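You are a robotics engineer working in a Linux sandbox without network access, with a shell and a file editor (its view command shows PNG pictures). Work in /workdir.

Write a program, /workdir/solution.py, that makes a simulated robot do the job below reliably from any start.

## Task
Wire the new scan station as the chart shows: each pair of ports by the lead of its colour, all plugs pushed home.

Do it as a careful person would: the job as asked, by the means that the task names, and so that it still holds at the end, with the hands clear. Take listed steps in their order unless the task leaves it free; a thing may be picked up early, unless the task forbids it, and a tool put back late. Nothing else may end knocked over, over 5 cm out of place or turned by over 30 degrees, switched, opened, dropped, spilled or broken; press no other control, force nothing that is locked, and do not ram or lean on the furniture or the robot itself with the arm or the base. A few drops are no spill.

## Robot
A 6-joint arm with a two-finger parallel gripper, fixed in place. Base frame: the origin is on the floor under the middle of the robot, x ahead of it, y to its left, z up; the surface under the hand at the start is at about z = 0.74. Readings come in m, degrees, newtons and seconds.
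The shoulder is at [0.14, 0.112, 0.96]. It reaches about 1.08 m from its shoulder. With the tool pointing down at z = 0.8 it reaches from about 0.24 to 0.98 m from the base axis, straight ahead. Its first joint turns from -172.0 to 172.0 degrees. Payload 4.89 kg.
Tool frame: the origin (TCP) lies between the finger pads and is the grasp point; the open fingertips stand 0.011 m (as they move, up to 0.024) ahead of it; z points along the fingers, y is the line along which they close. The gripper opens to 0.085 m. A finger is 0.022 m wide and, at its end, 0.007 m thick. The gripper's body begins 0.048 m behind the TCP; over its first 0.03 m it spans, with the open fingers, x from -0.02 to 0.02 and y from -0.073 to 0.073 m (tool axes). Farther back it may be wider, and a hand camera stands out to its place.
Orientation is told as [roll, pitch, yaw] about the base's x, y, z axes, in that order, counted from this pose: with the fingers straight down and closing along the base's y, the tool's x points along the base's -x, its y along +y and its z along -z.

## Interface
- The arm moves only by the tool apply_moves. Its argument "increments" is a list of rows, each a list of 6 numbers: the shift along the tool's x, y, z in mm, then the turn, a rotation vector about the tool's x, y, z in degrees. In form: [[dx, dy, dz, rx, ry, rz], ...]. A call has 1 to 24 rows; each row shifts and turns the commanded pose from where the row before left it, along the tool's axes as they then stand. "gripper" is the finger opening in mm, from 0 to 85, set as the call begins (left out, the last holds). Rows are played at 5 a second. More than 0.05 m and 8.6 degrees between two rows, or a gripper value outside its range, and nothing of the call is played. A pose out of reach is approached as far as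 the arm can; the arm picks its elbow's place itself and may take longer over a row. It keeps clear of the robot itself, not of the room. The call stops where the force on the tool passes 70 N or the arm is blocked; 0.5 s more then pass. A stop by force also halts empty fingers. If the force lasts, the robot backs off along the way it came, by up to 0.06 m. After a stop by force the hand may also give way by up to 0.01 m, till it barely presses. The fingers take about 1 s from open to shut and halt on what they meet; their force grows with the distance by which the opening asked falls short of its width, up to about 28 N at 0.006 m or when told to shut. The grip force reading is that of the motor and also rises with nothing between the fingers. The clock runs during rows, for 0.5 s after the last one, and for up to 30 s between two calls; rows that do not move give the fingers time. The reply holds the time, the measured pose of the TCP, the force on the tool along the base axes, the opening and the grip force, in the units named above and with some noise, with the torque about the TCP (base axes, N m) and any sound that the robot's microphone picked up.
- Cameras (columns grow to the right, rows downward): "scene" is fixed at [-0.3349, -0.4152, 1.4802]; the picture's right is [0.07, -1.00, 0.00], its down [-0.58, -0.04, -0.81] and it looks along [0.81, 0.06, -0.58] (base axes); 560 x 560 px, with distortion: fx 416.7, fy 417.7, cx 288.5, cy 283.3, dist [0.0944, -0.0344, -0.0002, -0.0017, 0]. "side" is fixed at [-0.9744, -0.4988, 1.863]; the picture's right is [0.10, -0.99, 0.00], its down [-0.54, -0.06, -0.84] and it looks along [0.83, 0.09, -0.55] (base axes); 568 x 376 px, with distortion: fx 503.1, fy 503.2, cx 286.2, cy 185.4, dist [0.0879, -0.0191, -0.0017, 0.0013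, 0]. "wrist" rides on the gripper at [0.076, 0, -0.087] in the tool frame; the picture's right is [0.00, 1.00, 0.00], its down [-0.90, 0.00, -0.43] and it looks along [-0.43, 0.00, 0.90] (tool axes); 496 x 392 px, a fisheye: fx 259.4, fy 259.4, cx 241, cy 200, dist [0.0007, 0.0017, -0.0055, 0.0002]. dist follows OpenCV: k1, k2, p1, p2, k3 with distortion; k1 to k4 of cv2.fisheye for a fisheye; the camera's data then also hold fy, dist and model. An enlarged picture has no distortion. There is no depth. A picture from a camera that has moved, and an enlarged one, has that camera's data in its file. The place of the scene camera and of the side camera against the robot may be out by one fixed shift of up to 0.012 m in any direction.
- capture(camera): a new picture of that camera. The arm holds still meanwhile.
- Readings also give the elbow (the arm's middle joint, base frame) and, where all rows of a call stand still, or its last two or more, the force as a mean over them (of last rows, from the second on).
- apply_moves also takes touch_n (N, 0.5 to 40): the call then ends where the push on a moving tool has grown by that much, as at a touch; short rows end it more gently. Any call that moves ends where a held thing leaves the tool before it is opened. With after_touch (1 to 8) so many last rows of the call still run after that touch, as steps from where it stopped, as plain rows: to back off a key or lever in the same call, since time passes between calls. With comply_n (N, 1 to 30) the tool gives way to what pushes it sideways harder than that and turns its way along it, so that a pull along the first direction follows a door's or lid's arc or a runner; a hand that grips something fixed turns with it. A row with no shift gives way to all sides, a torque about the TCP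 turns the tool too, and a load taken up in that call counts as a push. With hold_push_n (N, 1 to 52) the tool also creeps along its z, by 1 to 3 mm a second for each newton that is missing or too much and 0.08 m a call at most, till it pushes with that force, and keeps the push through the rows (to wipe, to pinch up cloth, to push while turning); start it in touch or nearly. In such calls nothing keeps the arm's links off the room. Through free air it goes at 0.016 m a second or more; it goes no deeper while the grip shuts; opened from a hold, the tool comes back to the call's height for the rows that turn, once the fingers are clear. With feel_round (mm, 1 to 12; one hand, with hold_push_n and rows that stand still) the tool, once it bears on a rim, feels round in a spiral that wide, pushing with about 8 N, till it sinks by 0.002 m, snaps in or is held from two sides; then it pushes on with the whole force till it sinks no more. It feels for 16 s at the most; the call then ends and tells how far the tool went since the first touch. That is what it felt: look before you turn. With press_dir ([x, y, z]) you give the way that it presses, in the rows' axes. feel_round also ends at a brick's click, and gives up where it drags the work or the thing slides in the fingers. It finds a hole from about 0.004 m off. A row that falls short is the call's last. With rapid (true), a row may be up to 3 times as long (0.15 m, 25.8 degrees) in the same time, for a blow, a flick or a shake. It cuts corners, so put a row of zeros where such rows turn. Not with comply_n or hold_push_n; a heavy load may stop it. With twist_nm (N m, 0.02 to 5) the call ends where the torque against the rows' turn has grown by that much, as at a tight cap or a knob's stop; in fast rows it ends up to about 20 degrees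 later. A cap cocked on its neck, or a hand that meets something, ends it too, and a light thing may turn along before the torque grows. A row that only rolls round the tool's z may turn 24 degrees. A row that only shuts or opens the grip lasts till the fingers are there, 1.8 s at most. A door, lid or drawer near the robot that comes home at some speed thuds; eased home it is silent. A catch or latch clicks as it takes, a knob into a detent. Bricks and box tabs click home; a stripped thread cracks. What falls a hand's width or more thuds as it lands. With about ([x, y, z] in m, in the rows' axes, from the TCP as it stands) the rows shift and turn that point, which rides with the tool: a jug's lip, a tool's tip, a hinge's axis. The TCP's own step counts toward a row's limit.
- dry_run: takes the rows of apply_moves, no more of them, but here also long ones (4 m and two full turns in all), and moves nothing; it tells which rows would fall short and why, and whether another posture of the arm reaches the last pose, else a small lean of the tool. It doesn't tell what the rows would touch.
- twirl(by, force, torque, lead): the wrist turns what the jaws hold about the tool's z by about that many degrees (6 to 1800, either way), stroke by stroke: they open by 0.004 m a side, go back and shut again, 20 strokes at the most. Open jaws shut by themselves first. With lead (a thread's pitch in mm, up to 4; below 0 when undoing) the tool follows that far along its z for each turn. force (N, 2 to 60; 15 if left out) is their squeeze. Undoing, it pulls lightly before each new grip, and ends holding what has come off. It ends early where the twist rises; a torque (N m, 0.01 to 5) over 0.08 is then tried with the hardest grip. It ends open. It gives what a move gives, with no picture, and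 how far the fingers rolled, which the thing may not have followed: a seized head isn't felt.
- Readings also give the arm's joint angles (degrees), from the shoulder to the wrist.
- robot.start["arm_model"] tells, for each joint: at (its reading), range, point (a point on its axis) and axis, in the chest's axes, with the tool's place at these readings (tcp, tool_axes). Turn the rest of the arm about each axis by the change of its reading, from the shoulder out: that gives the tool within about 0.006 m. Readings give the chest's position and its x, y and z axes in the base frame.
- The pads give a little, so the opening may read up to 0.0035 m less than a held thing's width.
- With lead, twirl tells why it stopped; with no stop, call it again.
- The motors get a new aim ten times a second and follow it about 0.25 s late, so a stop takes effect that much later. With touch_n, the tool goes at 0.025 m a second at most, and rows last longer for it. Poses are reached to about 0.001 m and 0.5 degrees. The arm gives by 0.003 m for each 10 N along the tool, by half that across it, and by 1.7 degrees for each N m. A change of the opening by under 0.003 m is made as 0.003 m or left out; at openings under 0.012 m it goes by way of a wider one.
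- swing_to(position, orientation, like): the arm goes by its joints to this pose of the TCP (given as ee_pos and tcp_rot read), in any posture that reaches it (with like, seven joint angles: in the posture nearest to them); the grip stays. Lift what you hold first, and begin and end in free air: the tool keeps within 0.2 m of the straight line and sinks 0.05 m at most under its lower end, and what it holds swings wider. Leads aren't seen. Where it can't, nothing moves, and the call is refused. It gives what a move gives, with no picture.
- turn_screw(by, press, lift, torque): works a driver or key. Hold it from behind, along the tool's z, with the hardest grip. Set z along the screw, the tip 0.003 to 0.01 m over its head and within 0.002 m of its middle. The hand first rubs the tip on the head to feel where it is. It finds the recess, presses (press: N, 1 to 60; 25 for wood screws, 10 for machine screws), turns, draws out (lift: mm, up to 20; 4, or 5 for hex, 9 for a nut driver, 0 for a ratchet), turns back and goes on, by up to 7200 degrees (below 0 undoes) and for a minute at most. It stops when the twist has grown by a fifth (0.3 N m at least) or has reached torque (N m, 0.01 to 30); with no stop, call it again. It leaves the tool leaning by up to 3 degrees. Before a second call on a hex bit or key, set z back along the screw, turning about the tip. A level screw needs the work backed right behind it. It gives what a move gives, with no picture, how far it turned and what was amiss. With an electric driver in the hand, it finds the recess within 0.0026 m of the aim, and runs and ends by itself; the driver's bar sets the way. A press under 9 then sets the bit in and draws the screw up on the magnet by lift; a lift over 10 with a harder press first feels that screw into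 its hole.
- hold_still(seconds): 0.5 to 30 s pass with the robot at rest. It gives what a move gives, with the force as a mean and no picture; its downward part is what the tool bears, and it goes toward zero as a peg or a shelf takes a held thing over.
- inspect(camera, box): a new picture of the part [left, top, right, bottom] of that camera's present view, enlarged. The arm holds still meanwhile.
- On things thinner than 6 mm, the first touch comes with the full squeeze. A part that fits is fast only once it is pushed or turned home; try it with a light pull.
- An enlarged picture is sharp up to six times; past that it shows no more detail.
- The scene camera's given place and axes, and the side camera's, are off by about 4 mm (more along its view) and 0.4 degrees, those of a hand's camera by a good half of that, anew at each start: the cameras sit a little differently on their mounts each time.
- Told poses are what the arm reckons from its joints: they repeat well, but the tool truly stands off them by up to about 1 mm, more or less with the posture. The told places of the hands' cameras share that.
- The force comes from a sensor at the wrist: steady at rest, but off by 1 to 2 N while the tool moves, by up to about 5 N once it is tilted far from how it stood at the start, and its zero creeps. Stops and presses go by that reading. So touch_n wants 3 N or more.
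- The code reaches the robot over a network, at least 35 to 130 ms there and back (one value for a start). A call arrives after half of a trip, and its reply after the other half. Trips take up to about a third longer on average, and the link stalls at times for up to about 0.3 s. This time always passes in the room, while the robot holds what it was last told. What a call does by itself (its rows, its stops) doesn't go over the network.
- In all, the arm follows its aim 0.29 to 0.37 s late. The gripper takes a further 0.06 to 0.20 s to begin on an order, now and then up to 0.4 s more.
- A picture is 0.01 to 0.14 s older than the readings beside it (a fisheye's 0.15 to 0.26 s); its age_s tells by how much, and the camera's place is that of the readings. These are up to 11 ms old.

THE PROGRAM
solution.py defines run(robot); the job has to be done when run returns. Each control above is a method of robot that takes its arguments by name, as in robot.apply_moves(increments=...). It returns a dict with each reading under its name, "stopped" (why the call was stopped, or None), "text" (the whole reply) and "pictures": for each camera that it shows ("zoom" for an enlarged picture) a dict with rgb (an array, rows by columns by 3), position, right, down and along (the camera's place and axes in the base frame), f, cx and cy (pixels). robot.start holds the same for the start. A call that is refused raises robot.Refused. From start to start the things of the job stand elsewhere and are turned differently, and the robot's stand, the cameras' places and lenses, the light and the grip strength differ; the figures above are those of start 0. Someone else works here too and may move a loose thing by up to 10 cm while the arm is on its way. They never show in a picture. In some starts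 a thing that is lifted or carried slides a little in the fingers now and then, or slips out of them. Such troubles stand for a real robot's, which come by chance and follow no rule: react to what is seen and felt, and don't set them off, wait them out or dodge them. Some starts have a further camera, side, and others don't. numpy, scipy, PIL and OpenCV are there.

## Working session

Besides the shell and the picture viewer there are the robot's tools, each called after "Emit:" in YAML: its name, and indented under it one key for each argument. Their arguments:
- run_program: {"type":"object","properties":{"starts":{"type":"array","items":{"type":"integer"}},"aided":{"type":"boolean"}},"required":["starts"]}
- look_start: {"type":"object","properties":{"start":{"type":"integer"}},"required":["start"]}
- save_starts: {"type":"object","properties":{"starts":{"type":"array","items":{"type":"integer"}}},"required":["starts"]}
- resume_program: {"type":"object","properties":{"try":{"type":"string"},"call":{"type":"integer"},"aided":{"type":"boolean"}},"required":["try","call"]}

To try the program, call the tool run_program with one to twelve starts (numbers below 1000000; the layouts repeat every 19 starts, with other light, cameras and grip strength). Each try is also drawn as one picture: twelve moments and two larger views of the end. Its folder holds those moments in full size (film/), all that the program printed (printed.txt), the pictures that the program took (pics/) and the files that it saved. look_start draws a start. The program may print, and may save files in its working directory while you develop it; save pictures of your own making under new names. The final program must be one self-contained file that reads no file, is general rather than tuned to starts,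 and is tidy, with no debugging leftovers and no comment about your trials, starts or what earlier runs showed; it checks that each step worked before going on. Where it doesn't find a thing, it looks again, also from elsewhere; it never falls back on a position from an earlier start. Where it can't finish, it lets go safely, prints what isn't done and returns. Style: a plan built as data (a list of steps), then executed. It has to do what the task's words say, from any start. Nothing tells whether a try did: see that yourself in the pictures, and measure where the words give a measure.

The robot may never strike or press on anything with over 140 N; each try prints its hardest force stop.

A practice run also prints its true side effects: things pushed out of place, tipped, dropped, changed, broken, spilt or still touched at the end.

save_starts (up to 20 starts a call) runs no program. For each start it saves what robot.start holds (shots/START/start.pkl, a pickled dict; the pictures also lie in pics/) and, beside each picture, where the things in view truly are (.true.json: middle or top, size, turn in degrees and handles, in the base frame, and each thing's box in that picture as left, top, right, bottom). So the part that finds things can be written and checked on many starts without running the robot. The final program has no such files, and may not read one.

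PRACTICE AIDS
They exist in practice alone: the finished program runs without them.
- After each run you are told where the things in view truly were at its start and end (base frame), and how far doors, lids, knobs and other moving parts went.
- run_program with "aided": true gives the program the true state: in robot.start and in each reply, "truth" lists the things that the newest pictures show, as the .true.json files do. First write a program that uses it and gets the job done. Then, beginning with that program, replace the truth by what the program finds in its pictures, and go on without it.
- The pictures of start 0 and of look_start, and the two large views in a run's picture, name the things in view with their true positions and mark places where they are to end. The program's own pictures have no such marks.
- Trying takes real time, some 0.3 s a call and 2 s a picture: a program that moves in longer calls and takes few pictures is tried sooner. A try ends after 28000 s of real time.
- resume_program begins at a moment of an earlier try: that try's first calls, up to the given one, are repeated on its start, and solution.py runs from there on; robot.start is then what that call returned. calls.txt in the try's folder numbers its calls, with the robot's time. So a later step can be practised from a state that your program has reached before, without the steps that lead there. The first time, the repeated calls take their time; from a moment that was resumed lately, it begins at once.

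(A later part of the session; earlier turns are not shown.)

```bash
cd /workdir && cat src/m_main.py src/z_debug.py
```

```text
# ------------------------------------------------------------------------------ the job

AHEAD = 90.0
CARRY_HEIGHT = 72 * MM
CLEAR_HEIGHT = 0.16
STIFFNESS = 3.1 / MM
HARDEST_PUSH = 38.0
TRIES_PER_PORT = 6
ROUNDS = 20


@dataclass(frozen=True)
class Step:
    """One step of a plan: a method of Job and its arguments."""
    action: object
    arguments: tuple = ()


class Job:
    """What is known of the station, and the steps that can be taken at it."""

    def __init__(self, robot):
        self.start = robot.start
        self.hand = Hand(robot)
        self.leads = []
        self.plugged = {}
        self.unseated = {}
        self.unchecked = set()
        self.tries = Counter()
        self.table = None

    def execute(self, plan):
        for step in plan:
            step.action(self, *step.arguments)

    def travel(self, goal, **options):
        """Goes to a pose by way of a height at which the hand is clear of everything."""
        hand = self.hand
        height = max(CLEAR_HEIGHT, min(hand.pose.p[2], goal.p[2]))
        ways = [hand.within_reach(pose.shifted(UP * (height - pose.p[2])))
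                for pose in (hand.pose, goal) if pose.p[2] < height - 0.01]
        hand.go(*ways, goal, **options)

    def look_down(self, x, y, distance, radius, below=-20):
        aim = np.array([x, min(y, -0.06), 0])
        self.travel(self.hand.facing(aim, hand_axes(AHEAD, 0), distance, below))
        return self.hand.zoom(aim, radius)

    # ---- getting to know the station

    def find_station(self):
        hand = self.hand
        views = [View(picture) for picture in self.start["pictures"].values()]
        for x in (0.0, -0.12, 0.12):
            station, _ = rough_station(views)
            hand.work_in(hand.base * station)
            hand.go(hand.facing([x, -0.02, 0], hand_axes(AHEAD, 0), 0.55), opening=0.085)
            view = hand.picture()
            views.append(view.at(hand.base.inverse() * view.pose))
            station, score = rough_station(views[-1:], station)
            dbg("rough", score)
            if score > 0.3:
                hand.work_in(hand.base * station)
                middle = np.array([x, 0, PORT_HEIGHT])
                hand.go(hand.facing(middle, hand_axes(AHEAD, 25), 0.3))
                row = match_row(hand.zoom(middle, 0.15), HERE)
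                if row is not None:
                    return hand.work_in(row)
        raise Trouble("the station was not found")

    def measure_ports(self):
        hand = self.hand
        for distance in (0.26, 0.22):
            views, sightings = [], []
            for x, swing, tilt in ((-0.11, 0, 20), (-0.25, 30, 15), (-0.285, 0, 20), (-0.15, -30, 40),
                                   (0.084, 0, 20), (0.15, 30, 40), (0.27, 0, 20), (0.22, -30, 15)):
                aim = np.array([x, 0, PORT_HEIGHT])
                hand.go(hand.facing(aim, hand_axes(AHEAD + swing, tilt), distance))
                views.append(hand.zoom(aim, 0.125))
                found = {port: find_port(views[-1], HERE, port, 7 * MM) for port in PORTS}
                sightings.append({port: views[-1].pixels(place) for port, place in found.items() if place is not None})
            station, fix, _ = adjust(HERE, views, sightings)
            hand.work_in(station)
            hand.fix = hand.fix * fix
            dbg("station", hand.base.inverse().p / MM, yaw_of(hand.base.inverse().R), "fix", hand.fix.p / MM, np.degrees(Rotation.from_matrix(hand.fix.R).as_rotvec()), "rot", [len(s) for s in sightings])
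            if sum(map(len, sightings)) >= 2 * len(PORTS):
                return
        raise Trouble("the ports could not be measured")

    def read_chart(self):
        hand = self.hand
        for aside, tilt, distance, radius in ((0, 40, 0.5, 0.25), (0, 35, 0.55, 0.34),
                                              (-0.1, 40, 0.55, 0.34), (0.1, 45, 0.55, 0.34)):
            aim = CHART + [aside, 0, 0]
            self.travel(hand.facing(aim, hand_axes(AHEAD, tilt), distance, -4))
            costs = chart_costs(hand.zoom(aim, radius))
            self.leads = [] if costs is None else chart_leads(costs) or []
            dbg("chart", [(l.colour, l.ports[0].name, l.ports[1].name) for l in self.leads])
            if self.leads:
                return
        raise Trouble("the chart could not be read")

    def survey(self, aside=0.0, below=-22):
        """Maps the table; returns the map and the loose plug for each open port whose plug shows."""
        places = sorted((0.33, 0.02, -0.3), reverse=self.hand.pose.p[0] > 0)
        table = TableMap([self.look_down(x + aside, -0.15, 0.45, 0.2, below) for x in places], self.leads, self.plugged)
        loose = {}
        for lead in self.leads:
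            loose.update(match_plugs(lead, table.plugs[lead], self.plugged))
        return table, loose

    def check_ports(self):
        """Looks at the ports that have been worked on, to see which plugs are home."""
        if "pop" in self.hand.heard:
            self.hand.heard.discard("pop")
            self.unchecked |= set(self.plugged)
        for middle in sorted((-0.256, 0.0, 0.264), reverse=self.hand.pose.p[0] > 0):
            jobs = [(lead, port) for lead in self.leads for port in lead.ports
                    if port in self.unchecked and abs(port.x - middle) < 0.1 + (middle > 0) * 0.001]
            view = self.look_down(middle, -0.06, 0.3, 0.115) if jobs else None
            for lead, port in jobs:
                plug = self.plug_in_port(view, lead, port)
                if port not in self.plugged or plug is None or plug.p[1] < plug_at(port).p[1] - 1.5 * MM:
                    plug = self.plug_in_port(self.look_down(port.x, -0.06, 0.24, 0.05, -15), lead, port)
                if port not in self.plugged or plug is None or plug.p[1] < plug_at(port).p[1] - 2 * MM:
                    self.plugged.pop(port, None)
                    if plug is not None:
                        self.unseated[port] = plug
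                self.unchecked.discard(port)

    def plug_in_port(self, view, lead, port):
        picture = PlugPicture(view, lead.colour, lead.kind, self.table)
        plug, support = fit_plug(picture, plug_at(port), IN_PORT)
        dbg(" in port", port.name, (plug.p - plug_at(port).p) / MM, ANG(plug.R), support); SHOW(picture, plug)
        return plug if support > 0.5 else None

    # ---- handling a plug

    def examine(self, lead, near):
        """Looks at a loose plug from above; returns its pose, the map, and what lies round it."""
        view = self.look_down(near[0], near[1] - 0.02, 0.3, 0.115)
        table = TableMap([view], self.leads, self.plugged)
        if not table.plugs[lead]:
            raise Trouble(f"the {lead.colour} plug is not where it was")
        guess = min(table.plugs[lead], key=lambda plug: np.linalg.norm(plug.p - near))
        picture = PlugPicture(view, lead.colour, lead.kind, table.table)
        plug, support = fit_plug(picture, guess, FROM_ABOVE)
        dbg(" above", plug.p / MM, ANG(plug.R), support, "moved", (plug.p - near) / MM); SHOW(picture, plug)
        if len(set(lead.ports) - set(self.plugged)) > 1 and np.linalg.norm(plug.p - near) > 25 * MM:
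            raise Trouble(f"the {lead.colour} lead has moved")
        self.table = table.table
        return plug if support > 0.4 else guess, table

    def descend(self, grip):
        """Lowers the open fingers to a grip, feeling for anything in their way."""
        hand = self.hand
        hand.go(grip.nudged([0, 0, -16, 0, 0, 0]), step=CARRY, within=1 * MM)
        hand.play(hand.rows([grip], 4 * MM) + [STILL] * 2, touch_n=6)
        dbg(" landed", hand.stopped is None, (hand.pose.p - grip.p) / MM)
        if np.linalg.norm(hand.pose.p - grip.p) > 2 * MM:
            raise Trouble("a finger landed on something")

    def let_go(self, width):
        """Opens the fingers a little and draws them up along their length."""
        hand = self.hand
        hand.grip(width + PLAY)
        hand.go(hand.pose.nudged([0, 0, -48, 0, 0, 0]), step=CARRY)

    def tug(self, grip, end):
        """Takes a lead by its cord and draws it over the table."""
        hand, width = self.hand, CABLE + 4 * MM
        self.travel(grip.nudged([0, 0, -48, 0, 0, 0]), opening=width + PLAY)
        try:
            self.descend(grip)
            hand.grip(0)
            dbg(" cord", hand.opening / MM)
            hand.go(grip.shifted(2 * MM * UP), end.shifted(2 * MM * UP), step=CAREFUL)
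        finally:
            self.let_go(width)

    def clear_plug(self, lead, near, stubborn):
        """Finds a loose plug and draws it into the open if need be; returns its pose and a tilt to grip it at."""
        fast = np.r_[housing_points(), tender_points(self.plugged)]
        for tugs in itertools.count():
            plug, table = self.examine(lead, near)
            others = np.concatenate([table.points(other) for other in self.leads if other is not lead])
            loose = np.r_[others, table.points(lead, plug)]
            tilt, space = choose_tilt(plug, lead.kind.width, lead.kind.height, loose, fast)
            dbg(" room", tilt, space / MM)
            if space > 0 and not (stubborn and tugs == 0):
                return plug, tilt
            tug = choose_tug(lead, plug, table, others, fast) if tugs < 3 else None
            if tug is None:
                tilt, space = choose_tilt(plug, lead.kind.width, lead.kind.height, loose[:0], fast)
                if space > 0:
                    return plug, tilt
                raise Trouble(f"there is no room to grip the {lead.colour} plug")
            grip, end = tug
            self.tug(grip, end)
            near = plug.p + end.p - grip.p

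    def pick(self, lead, plug, tilt):
        """Grips a plug after a close look; returns its pose in the tool's frame."""
        hand, kind = self.hand, lead.kind
        self.travel(grip_pose(plug, kind.height, tilt).nudged([0, 0, -48, 0, 0, 0]), opening=kind.width + PLAY)
        picture = PlugPicture(hand.zoom(plug.p, 0.036), lead.colour, kind, self.table)
        plug, support = fit_plug(picture, plug, ON_TABLE)
        dbg(" close", plug.p / MM, ANG(plug.R), support); SHOW(picture, plug)
        if support < 0.55:
            raise Trouble(f"the {lead.colour} plug does not show clearly")
        self.descend(grip_pose(plug, kind.height, tilt))
        hand.grip(0)
        held = hand.pose.inverse() * plug
        dbg(" grip", hand.opening / MM, held.p / MM)
        if abs(hand.opening - kind.width) > 1.5 * MM:
            raise Trouble("the fingers do not hold the plug alone")
        ahead = unit(held.R[:, 0] * [1, 0, 1])
        return Pose(held.p * [1, 0, 1], np.array([ahead, [0, 1, 0], np.cross(ahead, [0, 1, 0])]).T)

    def holds(self, kind):
        return abs(self.hand.opening - kind.width) < 3 * MM

    def carry(self, held, goal):
        """Takes the held plug back from the fronts, over the other plugs and down to a pose."""
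        hand = self.hand
        plug = hand.pose * held
        back = plug.shifted([0, min(0, -45 * MM - plug.p[1]), 0])
        over = Pose(np.array([goal.p[0], min(goal.p[1], -60 * MM), CARRY_HEIGHT]), goal.R)
        path = back, back.shifted(UP * (CARRY_HEIGHT - back.p[2])), over, goal
        hand.go(*[pose * held.inverse() for pose in path], step=CARRY)

    def measure_held(self, lead, held):
        """Measures how the plug sits in the fingers; returns that pose and the picture."""
        hand = self.hand
        guess = hand.pose * held
        view = hand.zoom(guess([4 * MM, 0, 0]), 0.03)
        picture = PlugPicture(view, lead.colour, lead.kind, self.table, held=True)
        plug, support = fit_plug(picture, guess, IN_HAND)
        change = guess.inverse() * plug
        turned = np.degrees(Rotation.from_matrix(change.R).magnitude())
        dbg(" held", change.p / MM, ANG(change.R), support); SHOW(picture, plug)
        if not self.holds(lead.kind) or support < 0.55:
            raise Trouble(f"the {lead.colour} plug does not show in the fingers")
        if turned > 6 or abs(change.p[2]) > 2.5 * MM or change.p[0] < -3.5 * MM:
            raise Trouble(f"the {lead.colour} plug has slid in the fingers")
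        return hand.pose.inverse() * plug, view

    def push_home(self, kind, held):
        """Pushes the plug into the port ahead of it, eases off, and tells whether it snapped home."""
        hand = self.hand
        free = hand.force
        hand.heard.discard("snap")

        def depth():
            return (hand.pose * held)([BODY / 2 + kind.tip, 0, 0])[1]

        def push():
            return (free - hand.force)[1]

        hand.shift([0, 8 * MM, 0], 2 * MM)
        dbg(" push", depth() / MM, hand.force - free, hand.heard)
        entered = push() < 9 or depth() > 3 * MM
        for _ in range(9):
            if "snap" in hand.heard or not entered or push() > HARDEST_PUSH - 3 or depth() > kind.tip + 4 * MM:
                break
            hand.shift([0, min(5 * MM, (HARDEST_PUSH - push()) / STIFFNESS), 0], 2 * MM)
            dbg(" push", depth() / MM, hand.force - free, hand.heard)
        for _ in range(3):
            if push() < 4:
                break
            hand.shift([0, (2 - push()) / STIFFNESS, 0], 4 * MM)
            dbg(" ease", depth() / MM, hand.force - free, hand.heard)
        return "snap" in hand.heard

    def insert(self, lead, port, held):
        hand = self.hand
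        self.carry(held, plug_at(port, 16 * MM))
        for lift in (0, 1.2 * MM, -1.2 * MM):
            seat, view = self.measure_held(lead, held)
            seen = find_port(view, HERE, port, 2.5 * MM)
            offset = lift * UP + (0 if seen is None else seen - port_place(port))
            dbg(" port", seen is not None, offset / MM)
            hand.go(plug_at(port, 3 * MM).shifted(offset) * seat.inverse(), step=CAREFUL, within=0.35 * MM)
            self.unchecked.add(port)
            if self.push_home(lead.kind, seat):
                self.plugged[port] = lead.colour
                self.unchecked.discard(port)
                return
            hand.go(plug_at(port, 16 * MM) * seat.inverse(), step=CAREFUL)
        raise Trouble(f"the {lead.colour} plug does not go into {port.name}")

    def lay_down(self, lead, held, place):
        """Puts the held plug back on the table, feeling for it."""
        hand = self.hand
        goal = lying([place.p[0], min(place.p[1], -50 * MM)], yaw_of(place.R), lead.kind.height)
        self.carry(held, goal.shifted(12 * MM * UP))
        hand.shift(-11.5 * MM * UP, 4 * MM, touch_n=4)

    def plug_in(self, lead, port, plug, tilt):
        """Takes a plug to its port; if that fails, leaves it on the table."""
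        held = None
        try:
            held = self.pick(lead, plug, tilt)
            self.insert(lead, port, held)
        except Trouble:
            if held is not None and self.holds(lead.kind):
                self.lay_down(lead, held, plug)
            raise
        finally:
            self.let_go(lead.kind.width)

    # ---- the steps of the wiring

    def connect(self, lead, port, near):
        dbg("==", lead.colour, port.name, near / MM)
        self.tries[port] += 1
        self.plug_in(lead, port, *self.clear_plug(lead, near, stubborn=self.tries[port] in (3, 5)))
        if "pop" in self.hand.heard:
            raise Trouble("a plug has come out")

    def reseat(self, lead, port):
        dbg("== reseat", lead.colour, port.name)
        self.tries[port] += 1
        self.unchecked.add(port)
        self.plug_in(lead, port, self.unseated.pop(port), TILTS[0])

    def open_ports(self):
        return [(lead, port) for lead in self.leads for port in lead.ports
                if port not in self.plugged and self.tries[port] < TRIES_PER_PORT]

    def wiring_plan(self):
        """The steps that come next: unseated plugs first, or else up to the next finished lead."""
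        self.check_ports()
        ports = self.open_ports()
        plan = [Step(Job.reseat, (lead, port)) for lead, port in ports if port in self.unseated]
        if plan or not ports:
            return plan
        for aside, below in ((0.0, -22), (0.1, -10), (-0.1, -16)):
            table, loose = self.survey(aside, below)
            if all(port in loose for _, port in ports):
                break
        for _, port in ports:
            self.tries[port] += port not in loose
        done = set(self.plugged)
        for lead, port in wiring_order(self.leads, {port: loose[port] for _, port in ports if port in loose}, table):
            plan.append(Step(Job.connect, (lead, port, loose[port].p)))
            done.add(port)
            if done >= set(lead.ports):
                break
        return plan

    def wire(self):
        """Plans and plugs until a look at all ports shows every plug home, or nothing more can be tried."""
        for _ in range(ROUNDS):
            finishing = not self.open_ports()
            if finishing:
                self.unchecked |= set(self.plugged)
            try:
                plan = self.wiring_plan()
                if finishing and not self.open_ports():
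                    return
                self.execute(plan)
            except Trouble as trouble:
                print(f"Trying again: {trouble}.")
                dbg("TROUBLE", trouble)

    def stand_clear(self):
        self.travel(self.hand.facing(np.array([0, -0.15, 0]), hand_axes(AHEAD, 0), 0.45, -22))


PLAN = (Step(Job.find_station), Step(Job.measure_ports), Step(Job.read_chart), Step(Job.wire), Step(Job.stand_clear))


def run(robot):
    job = Job(robot)
    try:
        job.execute(PLAN)
    except Trouble as trouble:
        print(f"Stopped: {trouble}.")
    missing = [port.name for port in PORTS if port not in job.plugged]
    print("Not plugged: " + ", ".join(missing) if missing else "All plugs are home.")


# DEV-ONLY recorder
import json as _json, time as _time, traceback as _tb
_SHOWN = []
LABELS = []
class _Rec:
    def __init__(s, robot):
        s.robot = robot; s.start = robot.start; s.Refused = robot.Refused; s.log = [("start", {}, s.strip(robot.start))]; s.last = robot.start; s.npic = 0; s.time = 0
    def strip(s, r):
        r = dict(r)
        if r.get("pictures"): r["pictures"] = {c: {k: v for k, v in p.items() if k != "rgb"} for c, p in r["pictures"].items()}
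        return r
    def __getattr__(s, name):
        def call(**kw):
            r = getattr(s.robot, name)(**kw); s.log.append((name, kw, s.strip(r))); s.last = r; s.time = r.get('time', s.time)
            if r.get("pictures"): s.npic += 1
            return r
        return call
_run = run
def run(robot):
    global REC
    REC = _Rec(robot)
    try:
        _run(REC)
    finally:
        if getattr(robot, "offline", False) is not True:
            with open("log.json", "w") as f: _json.dump(REC.log, f, default=lambda o: np.asarray(o).tolist())
            SAVE_SHOWN("")
def SAVE_SHOWN(prefix):
    for k in range(0, len(_SHOWN), 24):
        ims = _SHOWN[k:k + 24]; ims = ims + [0 * ims[0]] * (-len(ims) % 6)
        cv2.imwrite(f"{prefix}fits{k // 24}.png", np.vstack([np.hstack(ims[i:i + 6]) for i in range(0, len(ims), 6)])[..., ::-1])
def dbg(*a):
    with np.printoptions(suppress=True, linewidth=200):
        print(f"[c{len(REC.log) - 1} t{REC.time:.0f}]", *[np.round(x, 2) if isinstance(x, (np.ndarray, float, np.floating)) else x for x in a])
def ANG(R):
    return np.round(Rotation.from_matrix(R).as_euler('ZYX', degrees=True), 1)
def SHOW(P, pose, label=None):
    v = P.view; im = np.clip(255 * (v.rgb * 1.4 / 255) ** 0.75, 0, 255).astype(np.uint8).copy()
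    uv, pixel = P.drawn
    c = v.pixels(pose.p); r = 0.032 / pixel; s = 150 / r
    im = cv2.warpAffine(im, np.array([[s, 0, 150 - s * c[0]], [0, s, 150 - s * c[1]]]), (300, 300), flags=cv2.INTER_CUBIC)
    to = lambda q: np.clip((q - c) * s + 150, -999, 999)
    for q, ww in zip(to(uv), P.part): cv2.circle(im, (int(q[0] * 16), int(q[1] * 16)), 14, (0, 255, 255) if ww > 0.5 else (255, 0, 255), -1, cv2.LINE_AA, 4)
    k = P.kind; tip = [(BODY / 2 + k.tip, a * k.tip_size[0] / 2, b * k.tip_size[1] / 2) for a, b in ((1, 1), (1, -1), (-1, -1), (-1, 1))]
    cv2.polylines(im, [(to(v.pixels(pose(tip))) * 16).astype(np.int32)], True, (255, 128, 0), 1, cv2.LINE_AA, 4)
    cv2.putText(im, label or f"c{len(REC.log) - 1}", (3, 14), 0, 0.5, (255, 0, 255), 1)
    _SHOWN.append(im)
```

```bash
cd /workdir && cat src/d_plugs.py src/e_table.py
```

```text
# -------------------------------------------------------------------- seeing the plugs
# A plug's frame has its origin in the middle of the body, x toward the tip and z up.

# Tints as log(red / green) and log(blue / green), counted from the table's tint.
TINTS = {"blue": (-0.45, 0.67), "green": (-0.62, -0.31), "red": (0.86, 0.10), "yellow": (0.08, -0.95)}
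NEUTRAL = np.array([-0.075, 0.17])
COLOURS = ("black", "blue", "red", "green", "yellow", "white")
ROUNDING = 2 * MM


def ramp(values, low, high):
    return np.clip((values - low) / (high - low), 0, 1).astype(np.float32)


def tint_and_shade(rgb, table):
    """Tint and log brightness of pixels, with the table's colour taken as plain."""
    logs = np.log(rgb * (table.mean(-1, keepdims=True) / table) + 6)
    return logs[..., [0, 2]] - logs[..., 1:2], logs.mean(-1)


def tinted(tint, colour):
    """How surely each tint is that of a coloured lead."""
    strength = np.linalg.norm(TINTS[colour])
    along = tint @ np.array(TINTS[colour]) / strength
    least = 0.36 if colour == "blue" else 0.18
    return ramp(along, least, least + 0.16) * ramp(along / (np.linalg.norm(tint, axis=-1) + 1e-6), 0.8, 0.9)


def colour_maps(view):
    """For a view from above: how surely each pixel shows each lead, and the table's colour."""
    rgb = blur(view.rgb, 0.8)
    top = np.zeros(rgb.shape[:2], np.uint8)
    x = np.clip(view.pose.p[0] + np.array([-0.4, 0.4]), *TABLE_X)
    corners = view.pixels([(x[i], TABLE_Y[j], 0) for i, j in ((0, 0), (1, 0), (1, 1), (0, 1))])
    cv2.fillConvexPoly(top, np.clip(corners, -9999, 9999).astype(np.int32), 1)
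    overall = np.median(rgb[top > 0], 0) + 1
    tint, _ = tint_and_shade(rgb, overall)
    bare = top * (np.linalg.norm(tint, axis=-1) < 0.2) * (tint @ unit(NEUTRAL) < 0.09)
    bare = cv2.erode(cv2.medianBlur(bare, 3), np.ones((3, 3), np.uint8)).astype(np.float32)[..., None]
    sums = blur(np.dstack([rgb * bare, bare]), 7 * MM * view.picture["f"] / view.pose.p[2])
    table = (sums[..., :3] + 0.01 * overall) / (sums[..., 3:] + 0.01)
    tint, shade = tint_and_shade(rgb, table)
    shade = shade - np.log(table.mean(-1) + 6)
    maps = {colour: tinted(tint, colour) for colour in TINTS}
    neutral = ramp(np.linalg.norm(tint - NEUTRAL, axis=-1), 0.24, 0.15)
    neutral *= 1 - cv2.dilate(maps["blue"], np.ones((5, 5), np.uint8))
    maps["black"] = neutral * ramp(tint[..., 1] - 0.12 * shade, 0.08, 0.16) * ramp(shade, -0.08, -0.28)
    maps["white"] = neutral * ramp(tint[..., 1], 0.0, 0.06) * ramp(shade, 0.08, 0.22)
    return np.dstack([maps[colour] for colour in COLOURS]), overall


def plug_template(kind, heading, cell):
    """Weights that sum to one over a plug and its cord lying free, and to less elsewhere."""
    n = int(46 * MM / cell)
    y, x = np.mgrid[-n:n + 1, -n:n + 1] * cell
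    along, across = np.moveaxis(np.dstack([x, y]) @ turn("z", heading)[:2, :2], -1, 0)
    across, side = abs(across), kind.width / 2
    body = (abs(along) < BODY / 2) & (across < side)
    cord = (along < -BODY / 2) & (along > -42 * MM) & (across < CABLE / 2)
    beside = (abs(along) < BODY / 2 + 5 * MM) & (across > side + MM) & (across < side + 5 * MM)
    ends = (abs(abs(along) - BODY / 2 - 3.5 * MM) < 2.5 * MM) & (across > 4.5 * MM) & (across < side + MM)
    ahead = (along > BODY / 2 + kind.tip + 2 * MM) & (along < 42 * MM) & (across < 3 * MM)
    zones = ((body, 0.8), (cord, 0.2), (beside, -0.3), (ends, -0.12), (ahead, -0.1))
    return sum(zone * (weight / zone.sum()) for zone, weight in zones).astype(np.float32)


def spot_plugs(chance, kind, cell, count):
    """The likeliest plugs in a map of one colour, as (score, column, row, heading)."""
    headings = np.arange(0, 360, 7.5)
    scores = np.array([cv2.filter2D(chance, -1, plug_template(kind, heading, cell),
                                    borderType=cv2.BORDER_CONSTANT) for heading in headings])
    best, found = scores.max(0), []
    for _ in range(count):
        row, col = np.unravel_index(np.argmax(best), best.shape)
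        if best[row, col] < 0.45:
            break
        found.append((best[row, col], col, row, headings[np.argmax(scores[:, row, col])]))
        mask = (plug_template(kind, found[-1][3], cell) > 0).astype(np.uint8)
        rows, cols = np.nonzero(cv2.dilate(mask, np.ones((int(10 * MM / cell),) * 2, np.uint8)))
        best[np.clip(rows + row - len(mask) // 2, 0, best.shape[0] - 1),
             np.clip(cols + col - len(mask) // 2, 0, best.shape[1] - 1)] = 0
    return found


def outline(kind, eye):
    """Points where sight lines from the eye graze a plug, and the way outward at each."""
    half = np.array([BODY, kind.width, kind.height]) / 2 - ROUNDING
    marks = []
    for axis, first, second in itertools.product(range(3), (-1, 1), (-1, 1)):
        others = [k for k in range(3) if k != axis]
        corner = np.zeros(3)
        corner[others] = half[others] * [first, second]
        if np.sum((eye - corner)[others] * [first, second] > 0) == 1:
            way = np.eye(3)[axis]
            out = unit(np.cross(way, eye - corner))
            out *= np.sign(out @ np.sign(corner))
            marks += [(corner + t * half[axis] * way + ROUNDING * out, out)
                      for t in np.linspace(-1, 1, int(2 * half[axis] / MM) + 1)]
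    for corner in box_corners(-half, half):
        side = unit(np.cross([1, 0, 0], eye - corner))
        for angle in np.radians(np.arange(11.25, 360, 22.5)):
            out = np.cos(angle) * side + np.sin(angle) * unit(np.cross(side, eye - corner))
            if np.all(out * corner > 0):
                marks.append((corner + ROUNDING * out, out))

    def behind_boot(point):
        sight = unit(point - eye)
        nearest = point - sight * (point[1:] @ sight[1:]) / (sight[1:] @ sight[1:])
        return point[0] < -half[0] and nearest[0] < 0 and np.linalg.norm(nearest[1:]) < 4.0 * MM

    marks = [mark for mark in marks if not behind_boot(mark[0])]
    side = unit(np.cross([1, 0, 0], eye))
    for back, sign in itertools.product([*np.arange(1, 9.5, 1.0), *np.arange(11.5, 18, 1.5)], (-1, 1)):
        radius = (3.8 - 0.1 * back) * MM if back < BOOT / MM else CABLE / 2
        point = np.array([-BODY / 2 - back * MM, 0, 0]) + sign * radius * side
        line = point + unit(point - eye) * np.arange(-30, 31)[:, None] * MM
        if not np.all(abs(line) < half + ROUNDING + 0.5 * MM, axis=1).any():
            marks.append((point, sign * side))
    return np.array(marks).transpose(1, 0, 2)


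class PlugPicture:
    """A close view, prepared for finding the edges of a plug of one colour."""
    STEP = 0.1 * MM

    def __init__(self, view, colour, kind, table, held=False):
        self.view, self.colour, self.kind, self.held = view, colour, kind, held
        self.rgb = blur(view.rgb, 0.7)
        tint = tint_and_shade(blur(view.rgb, 1.2), table)[0]
        self.chance = tinted(tint, colour) if colour in TINTS else (tint @ NEUTRAL / (NEUTRAL @ NEUTRAL))

    def edges(self, pose, reach):
        """Looks across the outline of a plug at this pose, as far as reach to either side.

        Returns how far each outline point moves outward (m) per mm and degree of a nudge,
        and along each line both how much it looks like the plug's edge and the raw slope.
        """
        view = self.view
        points, outward = outline(self.kind, pose.inverse()(view.pose.p))
        if self.held:
            free = (abs(outward[:, 1]) < 0.75) | (points[:, 0] < -BODY / 2)
            points, outward = points[free], outward[free]
        uv = view.pixels(pose(points))
        normal = (view.pixels(pose(points + outward * self.STEP)) - uv)
        pixel = self.STEP / np.linalg.norm(normal, axis=1).mean()
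        motion = np.stack([np.sum((view.pixels(pose.nudged(nudge)(points)) - uv) * normal, 1)
                           for nudge in np.eye(6)], 1) * self.STEP / np.sum(normal ** 2, 1)[:, None]
        lines = uv[:, None] + normal[:, None] * np.arange(-int(reach / self.STEP), int(reach / self.STEP) + 1)[:, None]
        asides = [normal[:, None, ::-1] * [k, -k] for k in range(-4, 5, 2)]
        rgb, chance = (np.mean([sample(image, lines + aside) for aside in asides], 0)
                       for image in (self.rgb, self.chance.astype(np.float32)))
        sharp, soft = max(0.5 * pixel / self.STEP, 0.7), max(3 * pixel, 0.6 * MM) / self.STEP
        slope = (ndimage.gaussian_filter1d(rgb, sharp, 1, order=1, mode="nearest")
                 - ndimage.gaussian_filter1d(rgb, soft, 1, order=1, mode="nearest"))
        level = ndimage.gaussian_filter1d(rgb.mean(-1), soft, 1, mode="nearest") + 15
        size = np.linalg.norm(slope, axis=2)
        contrast = size / level * pixel / self.STEP
        drop = -2.5 * soft * ndimage.gaussian_filter1d(chance, soft, 1, order=1, mode="nearest")
        if self.colour in TINTS:
            likeness = ramp(drop, 0.1, 0.5)
        else:
            expected = slope.mean(-1) * (1 if self.colour == "black" else -1) > 0
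            likeness = np.where(expected, 1, 0.35 if self.colour == "black" else 0.6) * (0.7 + 0.3 * ramp(drop, 0, 0.5))
        crest = size / (ndimage.maximum_filter1d(size, 2 * int(0.6 * soft) + 1, 1) + 1e-6)
        self.drawn = uv, pixel  # DEV
        return motion, likeness * crest * contrast / (contrast + 0.025) * view.holds(lines, 2), size


@dataclass(frozen=True)
class Doubt:
    """By how much a pose is usually out and at the most, as three shifts (mm) and turns (degrees)."""
    usual: tuple
    most: tuple


FROM_ABOVE = Doubt((3, 3, 0.1, 0.3, 0.3, 5), (6, 4.5, 0, 0, 0, 9))
ON_TABLE = Doubt((1, 1, 0.5, 2, 1.2, 1.5), (4, 3, 5, 18, 16, 5))
IN_HAND = Doubt((0.7, 0.5, 0.5, 1, 1.5, 0.8), (9, 1.5, 5, 18, 14, 3))
IN_PORT = Doubt((2, 1, 0.2, 1, 2, 3), (9, 3, 0, 0, 6, 9))


def fit_plug(picture, prior, doubt):
    """Fits a plug's pose to its outline, first over grids of nudges and then finely.

    Returns the pose and the share of the outline that lies on an edge.
    """
    step, cell = np.zeros(6), PlugPicture.STEP

    def unusual(x):
        return np.log1p((x / doubt.usual) ** 2)

    for axes, counts, share in (((1, 5, 3), (31, 19, 7), 1), ((0, 2, 4), (45, 17, 17), 1),
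                                ((1, 5, 3), (15, 11, 7), 0.3), ((0, 2, 4), (21, 13, 13), 0.25)):
        motion, likeness, _ = picture.edges(prior.nudged(step), 12 * MM * share)
        likeness = ndimage.maximum_filter1d(likeness, 5 if share == 1 else 3, 1)
        grid = list(itertools.product(*[np.unique(np.linspace(-share, share, count) * doubt.most[axis])
                                        for axis, count in zip(axes, counts)]))
        nudges = np.zeros((len(grid), 6))
        nudges[:, axes] = grid
        length = likeness.shape[1]
        places = np.clip(np.rint(nudges @ motion.T / cell).astype(int) + length // 2, 0, length - 1)
        scores = likeness[np.arange(len(motion)), places].sum(1) - 0.8 * unusual(step + nudges).sum(1)
        step = step + nudges[np.argmax(scores)]
    loose = np.array(doubt.most) > 0
    for _ in range(2):
        motion, likeness, size = picture.edges(prior.nudged(step), 2.5 * MM)
        motion, each = motion * loose, np.arange(len(motion))
        offsets = np.arange(likeness.shape[1]) - likeness.shape[1] // 2
        best = np.clip(np.argmax(likeness * np.exp(-0.5 * (offsets / 5) ** 2), 1), 1, len(offsets) - 2)
        before, here, after = (size[each, best + k] for k in (-1, 0, 1))
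        between = np.clip(0.5 * (before - after) / np.minimum(before - 2 * here + after, -1e-6), -1, 1)
        gaps, weights = (offsets[best] + between) * cell, ramp(likeness[each, best], 0.1, 0.5)

        def misfit(x):
            miss = (motion @ x[:6] + x[6] * MM - gaps) / (0.2 * MM)
            return np.r_[0.6 * weights * np.sign(miss) * np.sqrt(np.log1p(miss ** 2)),
                         np.sign(step + x[:6]) * np.sqrt(unusual(step + x[:6])), x[6] / 0.2]

        *nudge, bloom = least_squares(misfit, np.zeros(7), max_nfev=40).x
        step = step + nudge
    fitting = weights * (abs(motion @ nudge + bloom * MM - gaps) < 0.45 * MM)
    picture.bloom = bloom  # DEV
    picture.part = fitting  # DEV
    return prior.nudged(step), fitting.mean()


# ------------------------------------------------------------------- the map of the table

def plug_at(port, standoff=None):
    """The pose of a plug that is home in a port, or whose tip stands off from it by so much."""
    back = 0.0 if standoff is None else port.kind.tip + standoff
    return Pose(port_place(port) - [0, BODY / 2 + back, 0], turn("z", 90))


def lying(place, heading, thickness):
    """The pose of a plug or a piece of cord that lies flat on the table."""
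    return Pose(np.array([place[0], place[1], thickness / 2]), turn("z", heading))


def cord_height(points, ports):
    """How high a cord's top is at these points, as it hangs from the ports down to the table."""
    heights = np.full(len(points), CABLE)
    for port in ports:
        share = ramp(np.hypot(points[:, 0] - port.x, points[:, 1] + BODY + BOOT), 0, 0.17)
        heights = np.maximum(heights, CABLE + (PORT_HEIGHT - CABLE / 2) * np.cos(share * np.pi / 2) ** 2)
    return heights


class TableMap:
    """The leads' colours laid onto the table in front of the devices, from views from above."""
    CORNER = np.array([TABLE_X[0], TABLE_Y[0], 9 * MM])
    SHAPE = (332, 1300)

    def __init__(self, views, leads, plugged):
        self.plugged = dict(plugged)
        self.maps = np.zeros((*self.SHAPE, len(COLOURS)), np.float32)
        self.eyes = np.zeros((*self.SHAPE, 3))
        rows, cols = np.indices(self.SHAPE)
        nearest, tables = np.full(self.SHAPE, np.inf), []
        for view in views:
            maps, table = colour_maps(view)
            tables.append(table)
            for port in plugged:
                half = np.array([BODY, port.kind.width, port.kind.height]) / 2 + 3 * MM
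                fill(maps, view.pixels(plug_at(port)(box_corners(-half, half))))
            uv = view.pixels(self.CORNER + np.dstack([cols, rows, 0 * rows]) * MM)
            col, row = self.cell(view.pose.p)
            distance = np.where(view.holds(uv), np.hypot(cols - col, rows - row), np.inf)
            take, nearest = distance < nearest, np.minimum(distance, nearest)
            self.maps[take] = np.dstack([sample(maps[..., k], uv) for k in range(len(COLOURS))])[take]
            self.eyes[take] = view.pose.p
        self.table = np.median(tables, 0)
        self.plugs = {lead: self.spot(lead, len(set(lead.ports) - set(plugged))) for lead in leads}
        for lead, colour in itertools.product(leads, ("black", "white")):
            half = np.array([BODY, lead.kind.width, 0]) / 2 + [3 * MM, 3 * MM, 0]
            for plug in self.plugs[lead]:
                rear = -half if colour != lead.colour else half * [1, -1, 0]
                fill(self.maps[..., COLOURS.index(colour)], self.cell(plug(box_corners(rear, half + [lead.kind.tip, 0, 0]))))

    def cell(self, points):
        return (np.asarray(points)[..., :2] - self.CORNER[:2]) / MM

    def of(self, colour):
        return self.maps[..., COLOURS.index(colour)].copy()

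    def spot(self, lead, count):
        """The poses of up to so many of a lead's plugs that lie on the table, the likeliest first."""
        chance = self.of(lead.colour)
        rows, cols = np.nonzero(cv2.blur(chance, (9, 9)) > 0.55)
        if not count or not len(rows):
            return []
        top, left = max(rows.min() - 50, 0), max(cols.min() - 50, 0)
        window = np.s_[top:rows.max() + 50, left:cols.max() + 50]
        hidden = self.maps[window].max(-1) - chance[window]
        spots = spot_plugs(chance[window] + 0.4 * hidden, lead.kind, MM, count)
        dbg(" spots", lead.colour, [round(float(s[0]), 2) for s in spots])
        return [lying(self.CORNER[:2] + np.array([col + left, row + top]) * MM, heading, lead.kind.height)
                for score, col, row, heading in spots if score > 0.6]

    def cord(self, lead, plug):
        """Follows the cord from a loose plug; returns poses along it that point toward the plug."""
        chance = blur(self.of(lead.colour), 1.2)
        poses = [plug.nudged([-(BODY / 2 + BOOT) / MM, 0, 0, 0, 0, 0])]
        bends = np.arange(-30, 31, 5)
        for _ in range(24):
            turned = [poses[-1].nudged([0, 0, 0, 0, 0, bend]) for bend in bends]
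            behind = np.array([pose(np.outer([-3, -6, -9, -12], [MM, 0, 0])) for pose in turned])
            scores = sample(chance, self.cell(behind)).mean(1) - 0.003 * abs(bends)
            if scores.max() < 0.3:
                break
            best = turned[np.argmax(scores)]
            poses.append(lying(best([-6 * MM, 0, 0]), yaw_of(best.R), CABLE))
        return poses[1:]

    def points(self, lead, plug=None, cord=()):
        """Points on what shows of a lead, leaving out one plug and a stretch of its cord."""
        mask = (blur(self.of(lead.colour), 0.8) > 0.5).astype(np.uint8)
        if plug is not None:
            col, row = self.cell(plug.p).astype(int)
            sight = self.eyes[row, col] - plug.p
            smear = 3.5 * MM + 9 * MM * np.hypot(*sight[:2]) / sight[2]
            half = np.array([BODY / 2 + lead.kind.tip + smear, lead.kind.width / 2 + smear, 0])
            fill(mask, self.cell(plug(box_corners(-half - [20 * MM, 0, 0], half))))
        for piece in cord:
            fill(mask, self.cell(piece(box_corners([-22 * MM, -5 * MM, 0], [6 * MM, 5 * MM, 0]))))
        bodies = cv2.morphologyEx(mask, cv2.MORPH_OPEN, cv2.getStructuringElement(cv2.MORPH_ELLIPSE, (10, 10)))
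        rows, cols = 2 * np.array(np.nonzero(mask[::2, ::2]))
        points, eyes = self.CORNER + np.c_[cols, rows, 0 * rows] * MM, self.eyes[rows, cols]
        heights = np.where(bodies[rows, cols], lead.kind.height,
                           cord_height(points, [port for port in lead.ports if port in self.plugged]))
        return eyes + (points - eyes) * ((eyes[:, 2] - heights) / (eyes[:, 2] - points[:, 2]))[:, None]


def fill(image, corners):
    """Blanks the part of an image that lies between the corners."""
    mask = np.zeros(image.shape[:2], np.uint8)
    cv2.fillConvexPoly(mask, cv2.convexHull(np.rint(np.clip(corners, -9999, 9999)).astype(np.int32)), 1)
    image[mask > 0] = 0
```

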